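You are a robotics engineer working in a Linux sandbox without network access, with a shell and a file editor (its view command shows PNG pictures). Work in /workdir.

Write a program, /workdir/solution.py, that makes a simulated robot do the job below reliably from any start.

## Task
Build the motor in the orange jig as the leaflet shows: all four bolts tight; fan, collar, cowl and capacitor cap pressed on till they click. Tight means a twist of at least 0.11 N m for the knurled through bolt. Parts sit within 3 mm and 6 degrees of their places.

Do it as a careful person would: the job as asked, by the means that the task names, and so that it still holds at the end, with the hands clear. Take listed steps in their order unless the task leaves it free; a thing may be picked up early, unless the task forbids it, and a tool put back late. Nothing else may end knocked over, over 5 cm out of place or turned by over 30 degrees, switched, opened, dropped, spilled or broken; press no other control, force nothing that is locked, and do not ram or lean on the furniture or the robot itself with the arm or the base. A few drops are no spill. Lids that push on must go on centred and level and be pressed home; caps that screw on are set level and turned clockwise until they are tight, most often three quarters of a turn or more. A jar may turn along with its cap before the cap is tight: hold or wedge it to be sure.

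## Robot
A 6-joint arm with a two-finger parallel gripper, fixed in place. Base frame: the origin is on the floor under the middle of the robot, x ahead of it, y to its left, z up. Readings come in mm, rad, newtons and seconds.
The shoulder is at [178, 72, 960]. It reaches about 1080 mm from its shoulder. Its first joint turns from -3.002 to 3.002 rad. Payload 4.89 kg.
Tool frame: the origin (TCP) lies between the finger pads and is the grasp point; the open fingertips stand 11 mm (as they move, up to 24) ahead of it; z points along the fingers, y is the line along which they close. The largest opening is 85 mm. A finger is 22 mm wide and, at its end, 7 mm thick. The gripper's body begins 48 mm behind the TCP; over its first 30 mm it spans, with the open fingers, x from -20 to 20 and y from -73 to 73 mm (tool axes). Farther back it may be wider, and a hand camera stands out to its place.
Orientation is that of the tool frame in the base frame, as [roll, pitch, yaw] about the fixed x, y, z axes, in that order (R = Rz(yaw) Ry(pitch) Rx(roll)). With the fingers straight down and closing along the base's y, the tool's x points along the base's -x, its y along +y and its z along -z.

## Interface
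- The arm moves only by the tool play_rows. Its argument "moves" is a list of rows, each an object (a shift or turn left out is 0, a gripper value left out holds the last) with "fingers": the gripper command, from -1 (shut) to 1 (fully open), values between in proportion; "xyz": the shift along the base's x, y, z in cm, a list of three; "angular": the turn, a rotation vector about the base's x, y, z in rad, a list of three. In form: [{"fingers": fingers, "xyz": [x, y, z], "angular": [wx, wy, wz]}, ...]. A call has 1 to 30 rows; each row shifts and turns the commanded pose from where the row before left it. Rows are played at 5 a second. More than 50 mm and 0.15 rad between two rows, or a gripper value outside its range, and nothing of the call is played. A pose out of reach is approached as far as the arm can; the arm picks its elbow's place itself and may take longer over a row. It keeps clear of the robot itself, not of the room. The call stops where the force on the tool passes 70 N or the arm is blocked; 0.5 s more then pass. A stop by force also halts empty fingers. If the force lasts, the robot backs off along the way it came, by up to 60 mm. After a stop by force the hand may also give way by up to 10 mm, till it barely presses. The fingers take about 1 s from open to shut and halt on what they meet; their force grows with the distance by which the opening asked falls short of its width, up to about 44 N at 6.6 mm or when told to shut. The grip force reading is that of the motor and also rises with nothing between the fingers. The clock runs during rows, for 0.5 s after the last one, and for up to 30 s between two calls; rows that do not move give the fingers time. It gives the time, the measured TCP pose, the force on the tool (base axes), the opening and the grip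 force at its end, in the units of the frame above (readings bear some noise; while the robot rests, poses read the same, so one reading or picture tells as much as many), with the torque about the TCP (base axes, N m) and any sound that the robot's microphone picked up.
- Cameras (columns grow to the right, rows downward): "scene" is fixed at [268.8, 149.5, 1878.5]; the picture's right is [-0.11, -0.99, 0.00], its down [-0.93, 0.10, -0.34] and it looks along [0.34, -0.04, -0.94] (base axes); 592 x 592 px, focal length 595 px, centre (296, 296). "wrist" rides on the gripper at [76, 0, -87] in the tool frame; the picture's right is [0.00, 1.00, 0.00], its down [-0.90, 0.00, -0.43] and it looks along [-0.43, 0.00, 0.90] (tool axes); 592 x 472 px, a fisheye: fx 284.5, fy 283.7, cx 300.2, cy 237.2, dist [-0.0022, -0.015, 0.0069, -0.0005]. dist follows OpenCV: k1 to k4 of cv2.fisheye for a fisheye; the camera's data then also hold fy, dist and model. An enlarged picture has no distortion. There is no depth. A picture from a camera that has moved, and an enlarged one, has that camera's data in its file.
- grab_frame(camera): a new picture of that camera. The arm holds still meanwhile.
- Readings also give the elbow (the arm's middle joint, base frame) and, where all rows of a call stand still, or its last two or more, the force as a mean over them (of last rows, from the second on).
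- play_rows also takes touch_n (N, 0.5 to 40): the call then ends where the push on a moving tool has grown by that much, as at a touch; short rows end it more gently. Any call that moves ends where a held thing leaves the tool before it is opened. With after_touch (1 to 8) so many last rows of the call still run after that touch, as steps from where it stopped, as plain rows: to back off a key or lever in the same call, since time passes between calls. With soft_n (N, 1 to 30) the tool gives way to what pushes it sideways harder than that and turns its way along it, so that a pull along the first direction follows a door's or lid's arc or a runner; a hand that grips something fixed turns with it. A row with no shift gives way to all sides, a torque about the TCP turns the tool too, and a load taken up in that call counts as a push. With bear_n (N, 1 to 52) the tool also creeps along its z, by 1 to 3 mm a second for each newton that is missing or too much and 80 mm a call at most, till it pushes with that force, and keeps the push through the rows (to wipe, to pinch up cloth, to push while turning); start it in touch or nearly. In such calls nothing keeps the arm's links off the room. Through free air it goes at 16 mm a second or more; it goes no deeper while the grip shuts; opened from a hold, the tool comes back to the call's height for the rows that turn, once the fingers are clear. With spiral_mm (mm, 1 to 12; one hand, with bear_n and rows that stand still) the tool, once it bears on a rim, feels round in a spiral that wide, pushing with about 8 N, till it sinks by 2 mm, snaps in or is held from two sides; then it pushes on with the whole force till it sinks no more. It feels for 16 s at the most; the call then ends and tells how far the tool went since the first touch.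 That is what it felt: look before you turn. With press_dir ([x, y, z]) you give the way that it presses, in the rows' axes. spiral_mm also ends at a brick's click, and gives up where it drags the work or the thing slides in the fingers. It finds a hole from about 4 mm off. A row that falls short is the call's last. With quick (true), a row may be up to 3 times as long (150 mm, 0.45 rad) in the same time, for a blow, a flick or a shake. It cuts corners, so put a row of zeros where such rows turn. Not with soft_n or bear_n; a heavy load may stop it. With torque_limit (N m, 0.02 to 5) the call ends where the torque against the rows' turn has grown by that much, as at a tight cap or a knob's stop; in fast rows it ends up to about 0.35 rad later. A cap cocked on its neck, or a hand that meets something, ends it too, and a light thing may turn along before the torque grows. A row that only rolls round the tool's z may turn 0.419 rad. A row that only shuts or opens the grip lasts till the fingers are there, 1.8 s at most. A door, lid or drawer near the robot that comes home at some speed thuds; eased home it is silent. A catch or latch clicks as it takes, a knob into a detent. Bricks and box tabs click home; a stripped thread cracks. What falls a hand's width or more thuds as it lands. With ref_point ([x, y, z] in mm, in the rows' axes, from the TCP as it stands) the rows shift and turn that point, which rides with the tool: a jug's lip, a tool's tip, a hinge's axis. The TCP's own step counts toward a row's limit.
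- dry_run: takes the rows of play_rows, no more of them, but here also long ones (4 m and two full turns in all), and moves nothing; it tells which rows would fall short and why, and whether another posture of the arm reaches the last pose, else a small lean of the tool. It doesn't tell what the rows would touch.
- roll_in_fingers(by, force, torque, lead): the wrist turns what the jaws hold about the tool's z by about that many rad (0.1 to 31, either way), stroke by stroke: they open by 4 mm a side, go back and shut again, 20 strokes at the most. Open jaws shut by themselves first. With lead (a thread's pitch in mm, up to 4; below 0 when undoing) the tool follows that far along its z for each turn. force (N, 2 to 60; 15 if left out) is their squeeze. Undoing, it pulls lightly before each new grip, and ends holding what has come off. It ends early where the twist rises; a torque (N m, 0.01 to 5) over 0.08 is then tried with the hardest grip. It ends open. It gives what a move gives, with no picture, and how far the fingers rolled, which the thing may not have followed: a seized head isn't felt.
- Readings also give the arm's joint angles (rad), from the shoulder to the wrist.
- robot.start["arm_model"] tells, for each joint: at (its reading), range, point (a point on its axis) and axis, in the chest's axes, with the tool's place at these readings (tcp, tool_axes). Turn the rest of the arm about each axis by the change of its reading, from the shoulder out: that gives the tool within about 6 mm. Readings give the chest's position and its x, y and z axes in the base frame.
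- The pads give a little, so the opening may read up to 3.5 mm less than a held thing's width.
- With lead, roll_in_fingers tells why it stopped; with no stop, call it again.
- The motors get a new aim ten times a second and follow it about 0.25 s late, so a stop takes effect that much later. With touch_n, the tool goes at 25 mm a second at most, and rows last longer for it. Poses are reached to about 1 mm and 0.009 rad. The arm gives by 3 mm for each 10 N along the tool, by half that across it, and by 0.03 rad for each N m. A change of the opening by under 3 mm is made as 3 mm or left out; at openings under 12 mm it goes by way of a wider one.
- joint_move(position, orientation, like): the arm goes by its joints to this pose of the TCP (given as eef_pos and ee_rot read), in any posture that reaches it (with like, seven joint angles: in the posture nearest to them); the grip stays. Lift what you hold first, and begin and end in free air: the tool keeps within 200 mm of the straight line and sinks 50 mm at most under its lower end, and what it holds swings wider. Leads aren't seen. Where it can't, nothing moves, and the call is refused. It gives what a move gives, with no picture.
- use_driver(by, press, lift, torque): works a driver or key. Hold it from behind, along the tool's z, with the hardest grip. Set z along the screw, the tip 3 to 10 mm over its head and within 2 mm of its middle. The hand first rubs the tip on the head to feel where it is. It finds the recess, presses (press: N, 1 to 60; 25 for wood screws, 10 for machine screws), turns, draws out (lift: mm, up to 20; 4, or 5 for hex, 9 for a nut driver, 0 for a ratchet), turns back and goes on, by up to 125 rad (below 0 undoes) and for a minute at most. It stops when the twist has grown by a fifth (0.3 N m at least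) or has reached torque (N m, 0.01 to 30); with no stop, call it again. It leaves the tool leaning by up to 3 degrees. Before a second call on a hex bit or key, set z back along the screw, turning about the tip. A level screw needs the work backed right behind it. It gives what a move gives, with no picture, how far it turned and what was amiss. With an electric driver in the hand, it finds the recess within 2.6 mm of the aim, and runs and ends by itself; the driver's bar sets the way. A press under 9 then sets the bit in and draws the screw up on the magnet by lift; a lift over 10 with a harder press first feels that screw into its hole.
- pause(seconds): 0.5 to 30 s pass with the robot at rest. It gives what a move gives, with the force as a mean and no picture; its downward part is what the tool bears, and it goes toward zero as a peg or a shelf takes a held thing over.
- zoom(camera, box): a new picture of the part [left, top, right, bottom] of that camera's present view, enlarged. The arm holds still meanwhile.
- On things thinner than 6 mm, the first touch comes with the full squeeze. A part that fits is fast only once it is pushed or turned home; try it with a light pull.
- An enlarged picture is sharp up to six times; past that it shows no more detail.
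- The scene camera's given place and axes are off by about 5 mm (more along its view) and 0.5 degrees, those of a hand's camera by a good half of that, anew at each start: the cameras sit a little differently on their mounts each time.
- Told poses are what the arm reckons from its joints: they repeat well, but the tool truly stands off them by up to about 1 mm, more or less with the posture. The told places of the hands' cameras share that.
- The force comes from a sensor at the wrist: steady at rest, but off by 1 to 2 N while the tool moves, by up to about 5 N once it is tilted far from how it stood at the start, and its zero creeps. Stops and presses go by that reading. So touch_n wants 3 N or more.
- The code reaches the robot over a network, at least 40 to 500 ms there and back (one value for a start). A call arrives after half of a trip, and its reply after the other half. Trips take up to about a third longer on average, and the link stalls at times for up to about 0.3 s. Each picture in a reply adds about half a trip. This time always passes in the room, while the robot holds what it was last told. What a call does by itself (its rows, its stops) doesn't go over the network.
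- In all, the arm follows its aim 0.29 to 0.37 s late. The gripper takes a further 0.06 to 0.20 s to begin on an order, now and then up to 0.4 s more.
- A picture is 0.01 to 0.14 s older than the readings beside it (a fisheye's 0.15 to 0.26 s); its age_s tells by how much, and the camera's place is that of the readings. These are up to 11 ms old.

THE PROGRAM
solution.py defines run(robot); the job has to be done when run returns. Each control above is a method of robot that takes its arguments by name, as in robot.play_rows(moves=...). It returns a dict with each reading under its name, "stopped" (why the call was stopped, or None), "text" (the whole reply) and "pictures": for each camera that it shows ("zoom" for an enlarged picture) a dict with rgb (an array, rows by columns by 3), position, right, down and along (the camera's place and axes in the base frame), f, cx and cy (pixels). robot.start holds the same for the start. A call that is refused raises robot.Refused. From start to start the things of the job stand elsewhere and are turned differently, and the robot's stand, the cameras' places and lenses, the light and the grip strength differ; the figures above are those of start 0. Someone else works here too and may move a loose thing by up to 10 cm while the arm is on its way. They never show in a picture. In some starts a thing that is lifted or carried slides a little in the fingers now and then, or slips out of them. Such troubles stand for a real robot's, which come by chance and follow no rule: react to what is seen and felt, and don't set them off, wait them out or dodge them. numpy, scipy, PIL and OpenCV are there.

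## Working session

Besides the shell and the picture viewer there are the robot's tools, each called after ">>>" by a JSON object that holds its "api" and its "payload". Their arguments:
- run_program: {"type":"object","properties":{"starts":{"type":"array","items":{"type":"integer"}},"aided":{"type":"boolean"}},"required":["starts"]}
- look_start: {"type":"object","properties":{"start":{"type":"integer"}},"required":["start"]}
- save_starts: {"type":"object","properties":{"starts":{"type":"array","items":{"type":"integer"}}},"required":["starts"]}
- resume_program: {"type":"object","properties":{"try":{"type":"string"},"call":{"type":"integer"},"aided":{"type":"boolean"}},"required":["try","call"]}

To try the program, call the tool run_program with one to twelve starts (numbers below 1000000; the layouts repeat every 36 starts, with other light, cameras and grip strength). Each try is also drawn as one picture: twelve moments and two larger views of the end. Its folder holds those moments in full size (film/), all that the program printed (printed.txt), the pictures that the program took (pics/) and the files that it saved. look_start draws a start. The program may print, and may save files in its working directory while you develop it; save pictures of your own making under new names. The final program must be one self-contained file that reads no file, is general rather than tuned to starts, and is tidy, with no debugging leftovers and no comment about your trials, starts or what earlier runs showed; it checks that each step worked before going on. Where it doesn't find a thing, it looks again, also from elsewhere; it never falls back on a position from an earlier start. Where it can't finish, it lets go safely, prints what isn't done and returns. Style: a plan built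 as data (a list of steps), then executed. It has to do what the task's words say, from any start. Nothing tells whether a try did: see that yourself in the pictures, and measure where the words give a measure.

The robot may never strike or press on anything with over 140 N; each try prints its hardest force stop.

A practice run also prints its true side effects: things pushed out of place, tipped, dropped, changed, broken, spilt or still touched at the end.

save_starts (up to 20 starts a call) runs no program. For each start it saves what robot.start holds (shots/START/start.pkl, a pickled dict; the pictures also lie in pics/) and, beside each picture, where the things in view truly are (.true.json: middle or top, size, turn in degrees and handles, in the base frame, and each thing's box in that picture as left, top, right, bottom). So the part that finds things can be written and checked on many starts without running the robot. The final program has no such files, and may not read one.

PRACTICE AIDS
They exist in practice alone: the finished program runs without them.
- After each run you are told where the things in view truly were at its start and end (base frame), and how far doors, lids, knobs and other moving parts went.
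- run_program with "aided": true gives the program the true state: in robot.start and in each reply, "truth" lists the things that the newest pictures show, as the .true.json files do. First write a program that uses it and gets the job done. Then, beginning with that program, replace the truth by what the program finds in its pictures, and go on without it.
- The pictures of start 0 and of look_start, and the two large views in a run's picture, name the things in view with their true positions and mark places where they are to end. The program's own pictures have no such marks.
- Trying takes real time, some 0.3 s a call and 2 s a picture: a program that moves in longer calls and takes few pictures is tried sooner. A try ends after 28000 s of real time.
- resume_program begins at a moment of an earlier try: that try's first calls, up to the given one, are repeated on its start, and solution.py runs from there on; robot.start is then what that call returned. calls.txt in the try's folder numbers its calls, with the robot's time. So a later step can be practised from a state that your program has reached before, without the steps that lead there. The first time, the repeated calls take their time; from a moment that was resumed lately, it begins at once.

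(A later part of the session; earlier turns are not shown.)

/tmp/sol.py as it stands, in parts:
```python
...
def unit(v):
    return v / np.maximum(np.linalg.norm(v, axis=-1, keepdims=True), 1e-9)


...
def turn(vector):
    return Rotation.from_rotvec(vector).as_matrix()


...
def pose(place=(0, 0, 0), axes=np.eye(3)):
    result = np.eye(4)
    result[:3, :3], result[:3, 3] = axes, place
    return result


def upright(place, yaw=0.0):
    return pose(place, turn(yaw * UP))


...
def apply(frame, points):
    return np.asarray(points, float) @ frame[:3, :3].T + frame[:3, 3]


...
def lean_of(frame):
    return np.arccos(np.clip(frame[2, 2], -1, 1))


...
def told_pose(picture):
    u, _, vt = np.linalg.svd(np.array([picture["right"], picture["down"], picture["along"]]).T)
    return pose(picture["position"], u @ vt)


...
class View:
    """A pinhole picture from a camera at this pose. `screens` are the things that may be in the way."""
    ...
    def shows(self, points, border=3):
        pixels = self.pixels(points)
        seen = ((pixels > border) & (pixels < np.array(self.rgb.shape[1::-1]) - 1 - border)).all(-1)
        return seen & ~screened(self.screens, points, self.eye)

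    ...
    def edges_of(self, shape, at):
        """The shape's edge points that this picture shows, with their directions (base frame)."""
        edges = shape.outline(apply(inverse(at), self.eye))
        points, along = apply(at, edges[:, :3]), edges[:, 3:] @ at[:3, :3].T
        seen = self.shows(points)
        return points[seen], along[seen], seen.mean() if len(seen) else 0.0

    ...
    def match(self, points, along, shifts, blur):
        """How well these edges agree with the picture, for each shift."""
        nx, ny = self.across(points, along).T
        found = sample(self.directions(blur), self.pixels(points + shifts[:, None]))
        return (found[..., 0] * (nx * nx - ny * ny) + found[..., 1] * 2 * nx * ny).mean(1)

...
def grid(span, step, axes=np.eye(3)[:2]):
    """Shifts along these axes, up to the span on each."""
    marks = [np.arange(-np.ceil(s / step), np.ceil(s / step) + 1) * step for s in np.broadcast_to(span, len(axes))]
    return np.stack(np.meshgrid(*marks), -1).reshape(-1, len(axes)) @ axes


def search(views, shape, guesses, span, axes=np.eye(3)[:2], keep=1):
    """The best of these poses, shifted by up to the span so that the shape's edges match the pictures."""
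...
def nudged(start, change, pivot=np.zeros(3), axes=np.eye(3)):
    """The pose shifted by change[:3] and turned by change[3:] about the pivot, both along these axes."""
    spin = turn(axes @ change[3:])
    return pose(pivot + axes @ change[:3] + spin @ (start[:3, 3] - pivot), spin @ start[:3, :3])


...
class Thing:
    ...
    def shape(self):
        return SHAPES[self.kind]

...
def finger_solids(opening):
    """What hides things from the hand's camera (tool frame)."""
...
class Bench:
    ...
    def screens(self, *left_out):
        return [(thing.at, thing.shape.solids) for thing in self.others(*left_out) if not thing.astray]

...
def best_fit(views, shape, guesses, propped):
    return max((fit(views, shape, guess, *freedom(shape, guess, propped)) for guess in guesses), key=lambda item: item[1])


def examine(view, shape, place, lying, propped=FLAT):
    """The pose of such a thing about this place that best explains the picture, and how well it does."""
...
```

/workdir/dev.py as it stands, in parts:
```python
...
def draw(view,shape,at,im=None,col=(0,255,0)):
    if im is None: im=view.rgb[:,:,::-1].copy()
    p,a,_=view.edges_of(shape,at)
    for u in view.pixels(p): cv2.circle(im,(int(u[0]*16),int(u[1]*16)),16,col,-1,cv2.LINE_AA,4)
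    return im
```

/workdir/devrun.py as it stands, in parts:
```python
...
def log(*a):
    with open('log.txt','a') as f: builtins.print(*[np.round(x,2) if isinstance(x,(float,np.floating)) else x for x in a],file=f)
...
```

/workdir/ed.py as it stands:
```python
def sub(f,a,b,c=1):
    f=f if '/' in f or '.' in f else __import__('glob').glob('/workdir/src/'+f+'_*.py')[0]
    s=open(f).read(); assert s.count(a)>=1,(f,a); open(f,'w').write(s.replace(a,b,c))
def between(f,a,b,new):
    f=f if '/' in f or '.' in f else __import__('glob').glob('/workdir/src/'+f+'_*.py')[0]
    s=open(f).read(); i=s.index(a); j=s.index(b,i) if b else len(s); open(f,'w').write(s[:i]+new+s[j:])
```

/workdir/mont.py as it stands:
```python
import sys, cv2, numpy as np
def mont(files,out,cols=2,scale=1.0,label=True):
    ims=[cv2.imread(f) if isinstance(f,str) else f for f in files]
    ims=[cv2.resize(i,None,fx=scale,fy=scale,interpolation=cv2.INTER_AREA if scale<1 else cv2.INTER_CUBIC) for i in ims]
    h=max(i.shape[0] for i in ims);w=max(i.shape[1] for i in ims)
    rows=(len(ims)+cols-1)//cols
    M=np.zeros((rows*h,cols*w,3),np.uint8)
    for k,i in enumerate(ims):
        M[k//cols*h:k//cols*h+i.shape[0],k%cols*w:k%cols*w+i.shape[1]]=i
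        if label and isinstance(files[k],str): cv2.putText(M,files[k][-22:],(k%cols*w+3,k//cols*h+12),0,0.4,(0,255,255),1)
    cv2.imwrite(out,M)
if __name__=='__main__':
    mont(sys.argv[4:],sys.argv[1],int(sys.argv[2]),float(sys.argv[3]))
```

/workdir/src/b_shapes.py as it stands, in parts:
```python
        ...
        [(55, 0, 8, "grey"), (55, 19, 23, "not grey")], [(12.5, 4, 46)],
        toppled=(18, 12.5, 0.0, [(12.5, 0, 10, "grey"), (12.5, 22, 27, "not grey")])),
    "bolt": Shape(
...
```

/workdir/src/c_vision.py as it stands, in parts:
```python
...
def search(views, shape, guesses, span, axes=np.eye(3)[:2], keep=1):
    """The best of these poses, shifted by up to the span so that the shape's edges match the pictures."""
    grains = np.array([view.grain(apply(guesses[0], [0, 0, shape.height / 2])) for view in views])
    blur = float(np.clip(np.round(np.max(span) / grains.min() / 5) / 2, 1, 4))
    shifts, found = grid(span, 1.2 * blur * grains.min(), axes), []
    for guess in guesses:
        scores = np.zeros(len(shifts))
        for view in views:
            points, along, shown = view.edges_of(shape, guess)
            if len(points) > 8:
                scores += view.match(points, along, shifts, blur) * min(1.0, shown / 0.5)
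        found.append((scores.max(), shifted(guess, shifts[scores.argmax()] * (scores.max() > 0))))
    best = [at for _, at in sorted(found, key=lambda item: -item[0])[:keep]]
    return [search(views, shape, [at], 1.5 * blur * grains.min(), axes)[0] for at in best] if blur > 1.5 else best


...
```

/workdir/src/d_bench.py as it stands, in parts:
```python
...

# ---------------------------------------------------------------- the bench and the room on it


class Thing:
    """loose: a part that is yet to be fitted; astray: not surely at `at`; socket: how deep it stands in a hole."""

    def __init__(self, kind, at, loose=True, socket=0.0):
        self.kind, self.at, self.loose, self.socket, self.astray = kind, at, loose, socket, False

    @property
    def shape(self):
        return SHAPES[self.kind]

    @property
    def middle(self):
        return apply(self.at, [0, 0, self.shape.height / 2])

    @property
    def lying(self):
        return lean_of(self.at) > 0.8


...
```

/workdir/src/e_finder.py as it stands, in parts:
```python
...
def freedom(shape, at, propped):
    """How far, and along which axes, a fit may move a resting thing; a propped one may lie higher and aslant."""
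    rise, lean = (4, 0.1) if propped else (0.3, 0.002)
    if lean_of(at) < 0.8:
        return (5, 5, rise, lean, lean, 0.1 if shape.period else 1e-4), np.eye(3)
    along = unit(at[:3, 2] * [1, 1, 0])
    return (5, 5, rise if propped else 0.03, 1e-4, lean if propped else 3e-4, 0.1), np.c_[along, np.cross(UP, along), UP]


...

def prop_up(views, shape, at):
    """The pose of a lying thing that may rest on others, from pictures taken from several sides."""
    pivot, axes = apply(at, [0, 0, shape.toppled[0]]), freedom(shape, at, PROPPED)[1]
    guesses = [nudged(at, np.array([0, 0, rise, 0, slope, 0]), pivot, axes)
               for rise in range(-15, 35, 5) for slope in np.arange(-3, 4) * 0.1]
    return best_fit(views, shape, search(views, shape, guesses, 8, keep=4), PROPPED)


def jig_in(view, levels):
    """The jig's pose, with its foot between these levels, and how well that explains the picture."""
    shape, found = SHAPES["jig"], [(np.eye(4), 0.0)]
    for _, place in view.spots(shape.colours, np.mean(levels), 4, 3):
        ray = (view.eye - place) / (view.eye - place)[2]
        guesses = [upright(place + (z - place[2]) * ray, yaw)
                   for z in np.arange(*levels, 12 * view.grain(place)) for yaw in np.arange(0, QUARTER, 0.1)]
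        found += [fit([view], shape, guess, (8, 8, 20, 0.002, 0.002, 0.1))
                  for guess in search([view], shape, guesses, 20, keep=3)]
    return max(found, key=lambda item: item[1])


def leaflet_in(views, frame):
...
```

```bash
cd /workdir/runs && for s in 1 5 7 9 11 16; do grep -E 'roll_' 029_start$s/log.txt | sed -E "s/.*'fingers rolled': ([0-9.]+).*strokes': ([0-9]+)(.*)/\1\3/" | cut -c1-28 | tr -d '}' | sed 's/the twist at the wri.*/T/' | tr '\n' ' '; echo; done; for s in 1 5 7 9 11 16; do for p in fan collar cowl; do sed -n "/^== $p at/,/FINAL/p" 029_start$s/log.txt | grep -E 'touched|pressed|FINAL' | awk '{printf "%s %s %s %s| ", $1,$2,$3,($1=="FINAL"?$4 $5:"")}'; echo; done; done; sed -n '/^== cowl/,/^== capa/p' 029_start1/log.txt | grep -v hold-loose | cut -c1-170 | sed -n 8,22p
```

```text
18.5  6.65 T 18.5  6.737 T 18.5  6.737 T 18.5  6.65 T 
18.5  6.667 T 18.5  6.405 T 18.5  6.772 T 18.5  6.685 T 
18.5  6.632 T 18.5  6.632 T 0.087 T 18.5  6.632 T 18.5  6.65 T 
18.5  6.632 T 18.5  6.65 T 18.5  6.65 T 18.5  6.65 T 
18.5  6.65 T 18.5  6.65 T 18.5  6.65 T 18.5  6.65 T 
18.5  6.65 T 18.5  6.65 T 18.5  6.65 T 18.5  6.65 T 
touched 2.07  | pressed 13 1.87 | pressed 21 1.77 | pressed 29 0.67 | FINAL [-0.79 0.68 -0.]| 
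touched 1.67  | pressed 13 1.27 | pressed 21 0.27 | FINAL [-0.82 0.46 -0.03]| 
touched 5.87  | pressed 13 5.57 | pressed 21 5.47 | pressed 29 5.37 | pressed 37 5.47 | pressed 45 5.37 | pressed 52 5.27 | touched 1.67  | pressed 13 1.37 | pressed 21 1.17 | pressed 29 0.17 | FINAL [-0.9 0.16 -0.26]| 
touched 1.41  | pressed 13 1.21 | pressed 21 1.21 | pressed 29 1.11 | pressed 37 0.11 | FINAL [0.12 0.23 0.07]| 
touched 1.21  | pressed 13 0.81 | pressed 21 -0.29 | FINAL [-0.38 0.18 -0.32]| 
touched 1.31  | pressed 13 1.01 | pressed 21 -0.19 | FINAL [-0.48 0.2 -0.16]| 
touched 2.35  | pressed 13 2.25 | pressed 21 2.15 | pressed 29 2.05 | pressed 37 0.95 | FINAL [0.1 0.47 0.29]| 
touched 1.85  | pressed 13 1.55 | pressed 21 0.55 | FINAL [0.03 0. 0.11]| 
touched 1.95  | pressed 13 1.65 | pressed 21 1.45 | pressed 29 0.45 | FINAL [-0.18 0.08 0.24]| 
touched 1.86  | pressed 13 1.66 | pressed 21 1.36 | pressed 29 0.26 | FINAL [0.17 0.04 0.16]| 
touched 1.16  | pressed 13 0.86 | pressed 21 -0.24 | FINAL [0.08 0.21 0.12]| 
touched 1.26  | pressed 13 0.96 | pressed 21 0.76 | pressed 29 0.96 | pressed 37 -0.24 | FINAL [-0.07 0.65 -0.2]| 
touched 1.7  | pressed 13 1.5 | pressed 21 1.5 | pressed 29 0.7 | FINAL [ 0.04 -0.10.33]| 
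touched 1.2  | pressed 13 1.0 | pressed 21 0.8 | pressed 29 -0.2 | FINAL [ 0.14 -0.31-0.2| 
touched 1.5  | pressed 13 1.3 | pressed 21 1.1 | pressed 29 1.0 | pressed 37 0.8 | pressed 45 -0.4 | FINAL [-0.24 -0.18 -0.16]| 
touched 2.65  | pressed 13 2.45 | pressed 21 2.15 | pressed 29 1.25 | FINAL [0.07 1.18 0.17]| 
touched 2.25  | pressed 13 1.85 | pressed 21 1.65 | pressed 29 1.35 | FINAL [ 0.24 0.97-0.12]| 
touched 2.45  | pressed 13 2.15 | pressed 21 1.95 | pressed 29 1.85 | pressed 37 1.65 | pressed 45 0.85 | FINAL [-0.28 -0.05 -0.07]| 
      #392 1106s play_  [309.8 820.6 802.1] F [1.5, -0.8, 0.2] w 36.0  
      #393 1107s play_  [309.9 820.6 815.9] F [1.2, -1.0, -0.6] w 36.0  
   #394 hold cowl: moved [ 0.04  0.   -0.15] [-0.  -0.  -0.1] share 0.93 at [310.  820.5  13.1] ERR [ 1.  -0.4 -0.4] tilt 0
      #395 1113s play_  [495.8 523.2 981.1] F [1.2, -0.4, -0.6] w 36.0  
   #396 hold cowl: moved [ 0.06  0.03 -0.09] [ 0. -0. -0.] share 0.89 at [496.  523.2 178.2] ERR [ 1.  -0.8 -0.2] tilt 0
      #397 1115s play_  [495.8 522.6 973.9] F [1.0, -0.8, -0.4] w 36.0  
      #398 1120s play_ {'touch_n': 6} [496.2 522.7 920.2] F [0.9, -1.2, 1.0] w 36.0 {'stopped in row 21': "the force on the tool changed by as much as was asked; the comm
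   lowered 4.5 [0.26 0.45] [ 0.9 -1.2  1. ]
      #399 1121s play_  [496.2 522.6 920.3] F [1.2, -0.7, 0.2] w 45.2  
      #400 1123s play_  [496.  522.6 970.7] F [0.8, -0.7, -0.5] w 45.2  
   #401 locate cowl: moved [-0.07  0.16  4.27] [-0.   3.6  0. ] share 0.94 at [496.  522.5 117.1] ERR [ 0.9 -0.4 -0.4] tilt 4
      #402 1127s play_  [495.8 522.4 951.8] F [1.7, -0.4, 0.3] w 11.2  
      #403 1129s play_ {'touch_n': 5} [496.  522.2 940. ] F [1.1, -0.4, 1.0] w 11.2 {'stopped in row 6': "the force on the tool changed by as much as was asked; the comma
   touched 5.87
      #404 1130s play_ {'bear_n': 13} [495.9 522.5 939.7] F [-0.4, -1.5, 12.2] w 11.2  
```

```bash
cd /workdir/runs && sed -n '/^== cowl/,/^== capa/p' 029_start1/log.txt | grep -v hold-loose | cut -c1-230 | sed -n 30,48p; python3 - <<'E'
import re,glob,collections
D=collections.OrderedDict()
for f in sorted(glob.glob('/workdir/runs/029_start*/log.txt')):
    step=None
    for l in open(f):
        if l.startswith('=='): step=l[3:].split(' at call')[0]; D.setdefault(step,[]).append([])
        m=re.match(r'\s+lowered (\S+)',l)
        if m: D[step][-1].append(float(m.group(1)))
for k,v in D.items():
    if any(v): print(k,' | '.join(' '.join('%.1f'%x for x in r[:5]) for r in v if r))
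E
```

```text
      #408 1137s play_ {'bear_n': 45} [495.8 523.3 939.5] F [-5.0, -2.9, 44.4] w 8.8  
   pressed 45 5.37 [-5.  -2.9 44.4]
      #409 1139s play_ {'bear_n': 52} [495.6 523.4 939.4] F [-5.8, -3.7, 52.4] w 8.8  
   pressed 52 5.27 [-5.8 -3.7 52.4]
      #410 1140s play_  [496.  522.7 939.1] F [1.0, -0.5, 0.2] w 11.2 {'stopped in row 2': 'the held thing left the tool; the commanded pose is now the measured one'} stopped in row 2: the held thing left the tool; the commanded p
!! cowl: a part slipped out of the fingers
      #411 1142s play_  [496.  522.8 969.4] F [1.0, -0.5, 0.4] w 11.2  
   grasp cowl 0 0 36
      #412 1144s play_  [504.6 522.1 993.2] F [1.0, -0.6, 0.2] w 45.2  
   #413 locate cowl: moved [-3.42 -1.34 -0.32] [-0.   0.   0.1] share 0.39 at [492.6 521.2 116.7] ERR [-0.6 -0.8  2.2] tilt 0
!! cowl: the cowl is not where it was
      #414 1146s play_  [ 505.1  522.1 1022.3] F [1.0, -0.9, -0.3] w 45.2  
      #415 1148s play_  [ 492.9  517.2 1053.6] F [1.5, -0.9, 0.3] w 85.2  
   #416 locate cowl: moved [-0.88 -0.38  0.84] [ 0.  -0.1 -0.4] share 0.97 at [495.2 522.  113.6] ERR [ 0.2 -0.  -0.8] tilt 0
   grasp cowl 0 0 36
      #417 1152s play_  [495.6 522.1 986.5] F [1.4, -0.7, 0.3] w 45.2  
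   #418 locate cowl: moved [0.09 0.15 0.09] [-0.  0.  0.] share 0.96 at [495.3 522.1 113.7] ERR [ 0.3  0.1 -0.7] tilt 0
      #419 1154s play_  [494.9 521.8 942.1] F [1.1, -0.5, 0.2] w 45.2  
   #420 locate cowl: moved [-0.06 -0.08  0.1 ] [-0.   0.   0.1] share 0.95 at [495.3 522.1 113.8] ERR [ 0.2  0.1 -0.6] tilt 0
room in the jig -0.3 -0.7 -0.8 -0.5 -0.5 | 0.1 -0.3 -0.1 | 1.4 -0.7 -0.3 -0.2
front shield -0.2 | 0.0 | 0.0 | 0.9 | 0.1 | -0.1 | -0.2 | 0.1 | -0.1
front bearing 2.4 | 1.6 | 2.6 | 1.6 | 2.5 | 2.1 | 2.9 | 2.6 | 1.6
stator -0.3 | -0.2 | 0.1 | -0.5 | -0.1 | -0.2 | -0.1 | -0.2 | -0.0
rotor upright in the rack -1.1 | -0.8 | 1.6 1.8 2.1 -1.3 | 63.4 30.4 30.2 29.7 43.1 | 0.4 0.4 0.2 0.3 0.1 | -1.2 | 0.0 0.1 0.3 0.2 0.0 | -0.9 | -1.0
rotor 0.8 | 0.8 | 0.7 | 0.8 | 0.6 | 1.1
sleeve -0.2 | 0.1 | 0.0 | -0.2 | -0.0 | 0.0
rear bearing -0.2 | 0.0 | -0.1 | -0.3 | -0.1 | -0.2
washer 1.9 | 1.8 | 2.7 | 1.8 | 2.9 | 1.4
rear shield -0.1 | 0.2 | 0.3 | 0.1 | -0.1 | -0.3
bolt 1 0.5 | 0.5 | 0.6 | 0.5 | 0.5 | 0.6
bolt 2 0.7 | 0.3 | 77.3 0.9 | 0.5 | 0.3 | 0.4
bolt 3 0.8 | 0.7 | 0.8 | 0.5 | 0.7 | 0.5
bolt 4 0.5 | 0.8 | 0.9 | 0.7 | 0.1 | 0.8
fan 1.2 | 1.4 | 1.6 | 1.4 | 1.4 | 1.3
collar 1.4 | 1.5 | 1.3 | 1.3 | 1.4 | 1.4
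cowl 4.5 3.7 | 4.4 | 1.4 | 4.2 | 4.3 | 4.5
capacitor -0.1 | -0.1 | 0.2 | -0.1 | -0.3 | -0.0
capacitor cap 7.1 6.6 5.8 | 7.1 | 7.4 7.3 6.8 | 7.1 | 6.9 | 7.3 6.8 6.6 6.7 6.8
```

```bash
cd /workdir
ls runs/029_start13/pics | sed -n '1,4p;60,70p'; cat runs/029_start13/pics/130_zoom.json | head -c 700; echo; sed -n 125,137p runs/029_start13/calls.txt | cut -c1-150; cat dev.py
```

```text
000_scene.json
000_scene.png
000_wrist.json
000_wrist.png
045_zoom.png
047_zoom.json
047_zoom.png
048_zoom.json
048_zoom.png
050_zoom.json
050_zoom.png
051_zoom.json
051_zoom.png
052_zoom.json
052_zoom.png
{"position": [765.3, 284.2, 1131.6], "right": [-0.8915, 0.4531, 0.0005], "down": [0.3752, 0.7374, 0.5616], "along": [0.2541, 0.5008, -0.8274], "f": 900.1, "cx": 196.8, "cy": 803.2, "age_s": 0.178}
125 207.3 s zoom
126 210.5 s play_rows
127 210.7 s zoom
128 214.2 s zoom
129 218.5 s play_rows
130 218.6 s zoom
131 222.2 s play_rows
132 222.4 s zoom
133 227.6 s play_rows
134 227.8 s zoom
135 233.9 s play_rows
136 234.1 s zoom
137 238.2 s play_rows
import sys,pickle,glob,time; sys.path.insert(0,'/workdir/src'); sys.path.insert(0,'/workdir')
from i_job import *
from mont import mont
np.set_printoptions(suppress=True,precision=2,linewidth=200)
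NAMES={'ball bearing':'bearing','red fibre washer':'washer','brass spacer sleeve':'sleeve','black fan collar':'collar','white run capacitor':'capacitor','white cooling fan':'fan','front end shield':'front shield','rear end shield':'rear shield','teal fan cowl':'cowl','motor rotor':'rotor','teal motor stator':'stator','knurled through bolt':'bolt','black capacitor cap':'cap'}
def true_pose(t):
    n=NAMES[t['name']]; y=np.radians(t['yaw']); c=np.array(t['centre'],float)
    if n=='rotor': return None
    T=upright([c[0],c[1],t['foot_top_z'][0]],y)
    return T@pose([-11.5,0,0]) if n=='stator' else T
def draw(view,shape,at,im=None,col=(0,255,0)):
    if im is None: im=view.rgb[:,:,::-1].copy()
    p,a,_=view.edges_of(shape,at)
    for u in view.pixels(p): cv2.circle(im,(int(u[0]*16),int(u[1]*16)),16,col,-1,cv2.LINE_AA,4)
    return im
```

```bash
cd /workdir && ls runs/029_start13/pics | grep json | tr '\n' ' ' | sed 's/_zoom.json//g' | cut -c1-700; echo; grep -n zoom runs/029_start13/calls.txt | awk '{printf "%s ",$1}' | sed 's/[0-9]*://g' | cut -c1-700; echo; grep -E '^ +#(129|131|133) ' runs/029_start13/log.txt; for n in 128 130 131 132 133 134 135; do cat runs/029_start13/pics/${n}_zoom.json 2>/dev/null | cut -c1-60; echo " $n"; done
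```

```text
000_scene.json 000_wrist.json 003 005 008 011 013 016 018 021 024 025 026 027 028 029 030 031 032 033 035 036 037 038 039 040 041 043 044 045 047 048 050 051 052 053 054 055 056 057 059 060 063 064 065 066 067 069 071 072 073 074 076 079 080 081 082 083 085 087 088 089 091 093 094 097 100 101 104 105 107 109 111 112 115 116 117 120 121 122 124 125 127 129 130 133 134 135 137 138 140 142 143 146 147 148 150 151 154 155 158 160 162 165 167 169 173 176 182 184 187 191 193 202 204 206 211 213 218 222 224 226 230 232 238 241 243 246 250 252 260 264 266 268 272 274 280 283 285 287 292 294 302 306 308 310 314 316 321 325 327 329 333 335 340 

2 4 6 8 10 12 14 16 18 19 20 21 22 23 24 25 26 27 28 29 30 31 32 33 34 35 36 37 39 40 41 42 43 44 45 46 47 48 49 50 52 53 54 55 56 57 59 60 61 62 63 65 66 67 68 69 70 72 73 74 75 77 78 80 82 83 85 86 88 89 91 92 94 95 96 98 99 100 102 103 104 106 107 109 110 111 113 114 115 117 118 120 121 122 124 125 127 128 130 132 134 136 138 140 144 146 152 154 156 160 162 170 172 174 178 180 185 188 190 192 196 198 203 206 208 210 214 216 224 227 229 231 235 237 242 245 247 249 253 255 263 266 268 270 274 276 281 284 286 288 292 294 299 

      #129 218s play_  [506.5 577.3 884.3] F [0.2, -0.3, 0.0] w 85.1  
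      #131 222s play_  [513.3 577.6 884.6] F [0.3, 0.4, -0.2] w 85.1  
      #133 228s play_  [503.7 584.  884.8] F [0.7, 0.2, 0.1] w 85.1  
 128
{"position": [765.3, 284.2, 1131.6], "right": [-0.8915, 0.45
 130
 131
 132
{"position": [520.0, 655.7, 1132.7], "right": [0.1134, 0.993
 133
{"position": [520.1, 655.6, 1132.8], "right": [0.1133, 0.993
 134
{"position": [520.1, 655.6, 1132.8], "right": [0.1133, 0.993
 135
```

```bash
cd /workdir && cat > rv.py <<'E'
"""runview(run_dir, call) -> View with the calibrated camera; loadjob(run_dir, step)"""
import json,re,os
from devrun import *
def loadjob(run,step): return pickle.load(open(f'/workdir/runs/{run}/j/{step}.pkl','rb'))[0]
def runview(run,call,screens=()):
    d=f'/workdir/runs/{run}'
    zooms=[int(l.split()[0]) for l in open(d+'/calls.txt') if 'zoom' in l]
    f=sorted(glob.glob(d+'/pics/*_zoom.json'),key=lambda p:int(os.path.basename(p).split('_')[0]))[zooms.index(call)]
    pic=json.load(open(f)); pic['rgb']=cv2.imread(f[:-4]+'png')[:,:,::-1].copy()
    pos=None
    for l in open(d+'/log.txt'):
        m=re.match(r'\s+#(\d+) \d+s .*?\[\s*(\S+)\s+(\S+)\s+(\S+)\s*\] F .* w (\S+)',l)
        if m and int(m.group(1))<call: pos=[float(m.group(k)) for k in (2,3,4)]; w=float(m.group(5))
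    j0=loadjob(run,'jig'); j1=loadjob(run,'parts')
    tool=pose(pos,told_pose(pic)[:3,:3]@j0.eye.mount[:3,:3].T)
    return View(pic,tool@j1.eye.mount,[(tool,finger_solids(w)),*screens])
E
python3 - <<'E'
from ed import *
sub('b','toppled=(18, 12.5, 0.0, [(12.5, 0, 10, "grey"), (12.5, 22, 27, "not grey")])','toppled=(24, 12.5, 0.0, [(12.5, 0, 9, "grey"), (12.5, 34, 40, "not grey")])')
between('e','def prop_up','def jig_in','''def rivals(shape, at):
    """This pose and those that are easily mistaken for it: end for end, or turned by quarters."""
    if lean_of(at) > LYING:
        return [at, at @ pose([0, 0, 2 * shape.toppled[0]], turn([np.pi, 0, 0]))]
    return [at @ upright([0, 0, 0], k * QUARTER) for k in range(4 if shape.period > QUARTER else 1)]


def evidence(views, shape, at, share):
    """How many of the shape's edge points were found in the pictures."""
    return share * sum(len(view.edges_of(shape, at)[0]) for view in views)


def prop_up(views, shape, at, lean, step):
    """The pose of a thing that may rest on others, and how well that explains the pictures. It may be nearer to
    the first picture's camera than `at`, and lean by up to `lean` in the ways that this picture hardly shows."""
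    lying, found = lean_of(at) > LYING, []
    pivot = apply(at, [0, 0, shape.toppled[0] if lying else shape.height])
    ray = unit(views[0].eye - pivot)
    leans = grid(lean, step, unit(np.cross(ray, at[:3, 2]))[None]) if lying else grid(0.6 * lean, step)
    ways = np.vstack([np.eye(3)[:2], ray * (8 if len(views) == 1 else 3)])
    for rival in rivals(shape, at):
        guesses = [nudged(rival, np.r_[0, 0, 0, spin], pivot) for spin in leans]
        found.append(best_fit(views, shape, search(views, shape, guesses, 4, ways, keep=3), PROPPED))
    return max(found, key=lambda item: evidence(views, shape, *item))


''')
sub('e','if lean_of(at) < 0.8:','if lean_of(at) < LYING:')
sub('d','return lean_of(self.at) > 0.8','return lean_of(self.at) > LYING')
sub('d','class Thing:','LYING = 0.8\n\n\nclass Thing:')
sub('d','room on it\n\n\nLYING','room on it\n\nLYING')
E
cat > t10.py <<'E'
from rv import *
def trial(run,step,scan,calls,kind,truth,at=None):
    job=loadjob(run,step); b=job.bench; th=b.one(kind); sh=th.shape
    scr=b.screens(th); ims=[]
    v=runview(run,scan,scr); at=th.at if at is None else at
    t=time.process_time()
    place=apply(at,[0,0,sh.toppled[0] if th.lying else 0]); place[2]=b.table
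    at,s=examine(v,sh,place,th.lying,True); print('examine',s,apply(at,[0,0,sh.height/2])-truth,np.degrees(lean_of(at)),time.process_time()-t)
    at,s=prop_up([v],sh,at,0.6,0.2); print('single',s,apply(at,[0,0,sh.height/2])-truth,np.degrees(lean_of(at)),time.process_time()-t); ims.append(draw(v,sh,at))
    vs=[runview(run,c,scr) for c in calls]
    at,s=prop_up(vs[:1],sh,at,0.4,0.1); print('single2',s,apply(at,[0,0,sh.height/2])-truth,np.degrees(lean_of(at)),time.process_time()-t)
    at,s=prop_up(vs,sh,at,0.25,0.05); print('multi',s,apply(at,[0,0,sh.height/2])-truth,np.degrees(lean_of(at)),time.process_time()-t)
    return ims+[draw(v,sh,at) for v in vs]
ims=[]
for scan in (83,103,128): ims=trial('029_start13','room_in_the_jig',scan,(130,132,134),'rotor',np.array([508,583,767]))
ims+=trial('029_start6','room_in_the_jig',27,(87,89,91),'rotor',np.array([485,505,766]))
sizes=[int(m) for m in re.findall(r'#(\d+) size',open('runs/029_start2/log.txt').read())]; n=sizes[0]
ims+=trial('029_start2','room_in_the_jig',70,(n-4,n-2,n),'rotor',np.array([756,184,760]))
mont(ims,'/tmp/m.png',4,0.55)
E
python3 t10.py
```

```text
examine 0.37656903765690375 [ 1.09 -3.53 -5.  ] 90.04389735055251 2.36615955
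single 0.3875 [ -3.87  -1.39 -15.79] 89.90382724002255 4.342769246
single2 0.30057803468208094 [  9.74  -8.68 -43.58] 74.43838081688664 6.100330791
multi 0.2874015748031496 [  7.1   -3.69 -48.83] 65.25614637452901 9.802022382
examine 0.4217391304347826 [-1.72  1.34 -4.93] 90.03717787021623 2.6870417830000015
single 0.47863247863247865 [ -7.62  15.71 -14.05] 68.77299691120801 4.5969404990000005
single2 0.35377358490566035 [ -1.    15.23 -25.24] 52.634263011102426 6.416670395000001
multi 0.28451882845188287 [ -0.91   8.32 -13.98] 58.53686288979729 12.018152235000002
examine 0.3392857142857143 [ 2.06 -0.92 -6.39] 89.99017041264948 2.440892124000001
single 0.4461538461538462 [ 10.15 -12.29 -29.26] 110.5485224821831 4.409540757000002
single2 0.5518672199170125 [  3.43 -17.69  -4.14] 107.6581829024164 6.0222582120000006
multi 0.580110497237569 [0.61 0.01 0.7 ] 72.97296174676015 14.020924702999999
examine 0.6345381526104418 [-0.52 -0.08 -2.64] 90.39137896106823 2.370710380999995
single 0.6666666666666666 [ 0.53 -0.42  0.17] 90.06784322276656 3.374468625999995
single2 0.6482213438735178 [-0.45  0.17  0.12] 90.1816069377643 5.573422777999994
multi 0.6335978835978836 [-0.6   0.06  0.11] 90.24453603098426 13.093857929999999
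examine 0.5725190839694656 [-3.2   0.48  0.92] 90.10836788119725 1.9099247059999982
single 0.6030534351145038 [-3.5   0.58  1.23] 90.1787828400259 3.038486507000002
single2 0.6872427983539094 [-0.59 -0.6   0.68] 89.9263951067358 5.1796993389999955
multi 0.5526675786593708 [-0.5  -0.74  0.52] 89.55599787088147 12.423046677000002
```

```bash
cd /workdir && python3 - <<'E'
from ed import *
sub('c','blur = float(np.clip(np.round(np.max(span) / grains.min() / 5) / 2, 1, 4))',
 'pixels = np.max(span) / grains.min()\n    blur = float(np.round(2 * np.clip(pixels / 10, 1, 4) if len(axes) < 3 else np.clip(pixels / 1.8, 2, 16)) / 2)')
sub('c','''                scores += view.match(points, along, shifts, blur) * min(1.0, shown / 0.5)''',
'''                some = slice(None, None, 1 + int(min(blur / 2, len(points) / 70)))
                scores += view.match(points[some], along[some], shifts, blur) * min(1.0, shown / 0.5)''')
between('e','def prop_up','def jig_in','''def prop_up(views, shape, at):
    """The pose of a thing that may rest on others, and how well that explains the pictures. It may be nearer to
    the first picture's camera than `at`, and lean in the ways that this picture hardly shows."""
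    lying, found = lean_of(at) > LYING, []
    middle = [0, 0, shape.toppled[0] if lying else shape.height]
    ray = unit(views[0].eye - apply(at, middle))
    ways = np.vstack([np.eye(3)[:2], 4 * ray])
    if lying:
        leans = grid((0.6, 0.3), 0.1, np.array([unit(np.cross(ray, at[:3, 2])), 0.45 * ray]))
    else:
        leans = grid(0.4, 0.2)
    for best in rivals(shape, at):
        for span, some in ((9, leans), (3, leans[np.linalg.norm(leans, axis=1) < 0.3] / 3)):
            guesses = [nudged(best, np.r_[0, 0, 0, lean], apply(best, middle)) for lean in some]
            best, share = best_fit(views, shape, search(views, shape, guesses, span, ways, keep=3), PROPPED)
        found.append((best, share))
    return max(found, key=lambda item: evidence(views, shape, *item))


''')
E
cat > t10.py <<'E'
from rv import *
def trial(run,step,scan,calls,kind,truth,at=None):
    job=loadjob(run,step); b=job.bench; th=b.one(kind); sh=th.shape
    scr=b.screens(th); ims=[]
    v=runview(run,scan,scr); at=th.at if at is None else at
    t=time.process_time()
    def rep(w): print(w,'%.2f'%s,apply(at,[0,0,sh.height/2])-truth,'%.0f'%np.degrees(lean_of(at)),'%.1f'%(time.process_time()-t))
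    place=apply(at,[0,0,sh.toppled[0] if th.lying else 0]); place[2]=b.table
    at,s=examine(v,sh,place,th.lying,True); rep('examine'); at0=at
    at,s=prop_up([v],sh,at); rep('single'); ims.append(draw(v,sh,at)); at1=at
    vs=[runview(run,c,scr) for c in calls]
    at,s=prop_up(vs,sh,at0); rep('multi from examine')
    at,s=prop_up(vs,sh,at1); rep('multi from single')
    return ims+[draw(v,sh,at) for v in vs]
ims=[]
for scan in (83,103,128): ims=trial('029_start13','room_in_the_jig',scan,(130,132,134),'rotor',np.array([508,583,767]))
ims+=trial('029_start6','room_in_the_jig',27,(87,89,91),'rotor',np.array([485,505,766]))
sizes=[int(m) for m in re.findall(r'#(\d+) size',open('runs/029_start2/log.txt').read())]; n=sizes[0]
ims+=trial('029_start2','room_in_the_jig',70,(n-4,n-2,n),'rotor',np.array([756,184,760]))
mont(ims,'/tmp/m.png',4,0.55)
E
python3 t10.py
```

```text
examine 0.40 [-1.19 -1.93 -7.8 ] 90 2.0
single 0.66 [ 1.54 -0.96  1.72] 74 5.0
multi from examine 0.34 [ 0.51  0.17 -1.45] 83 13.7
multi from single 0.57 [ 0.87 -0.08  0.84] 73 21.3
examine 0.42 [-1.72  1.34 -4.93] 90 2.3
single 0.62 [ 1.05 -2.16  1.07] 74 5.7
multi from examine 0.57 [ 0.64 -0.    0.7 ] 73 14.0
multi from single 0.58 [ 0.61 -0.03  0.88] 73 21.2
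examine 0.32 [ 2.69 -1.38 -6.  ] 90 2.0
single 0.56 [ 0.02 -0.19  1.39] 73 4.7
multi from examine 0.57 [ 0.74 -0.05  0.73] 73 12.8
multi from single 0.59 [ 0.83 -0.07  0.82] 73 20.2
examine 0.63 [-0.52 -0.08 -2.64] 90 2.4
single 0.61 [ 0.56 -0.41  0.6 ] 90 5.8
multi from examine 0.64 [-0.58  0.02  0.18] 90 15.8
multi from single 0.64 [-0.57  0.02  0.17] 90 25.3
examine 0.57 [-3.2   0.48  0.92] 90 2.0
single 0.59 [-3.39  0.55  1.14] 90 4.6
multi from examine 0.57 [-0.46 -0.72  0.34] 90 12.7
multi from single 0.57 [-0.46 -0.72  0.29] 90 19.8
```

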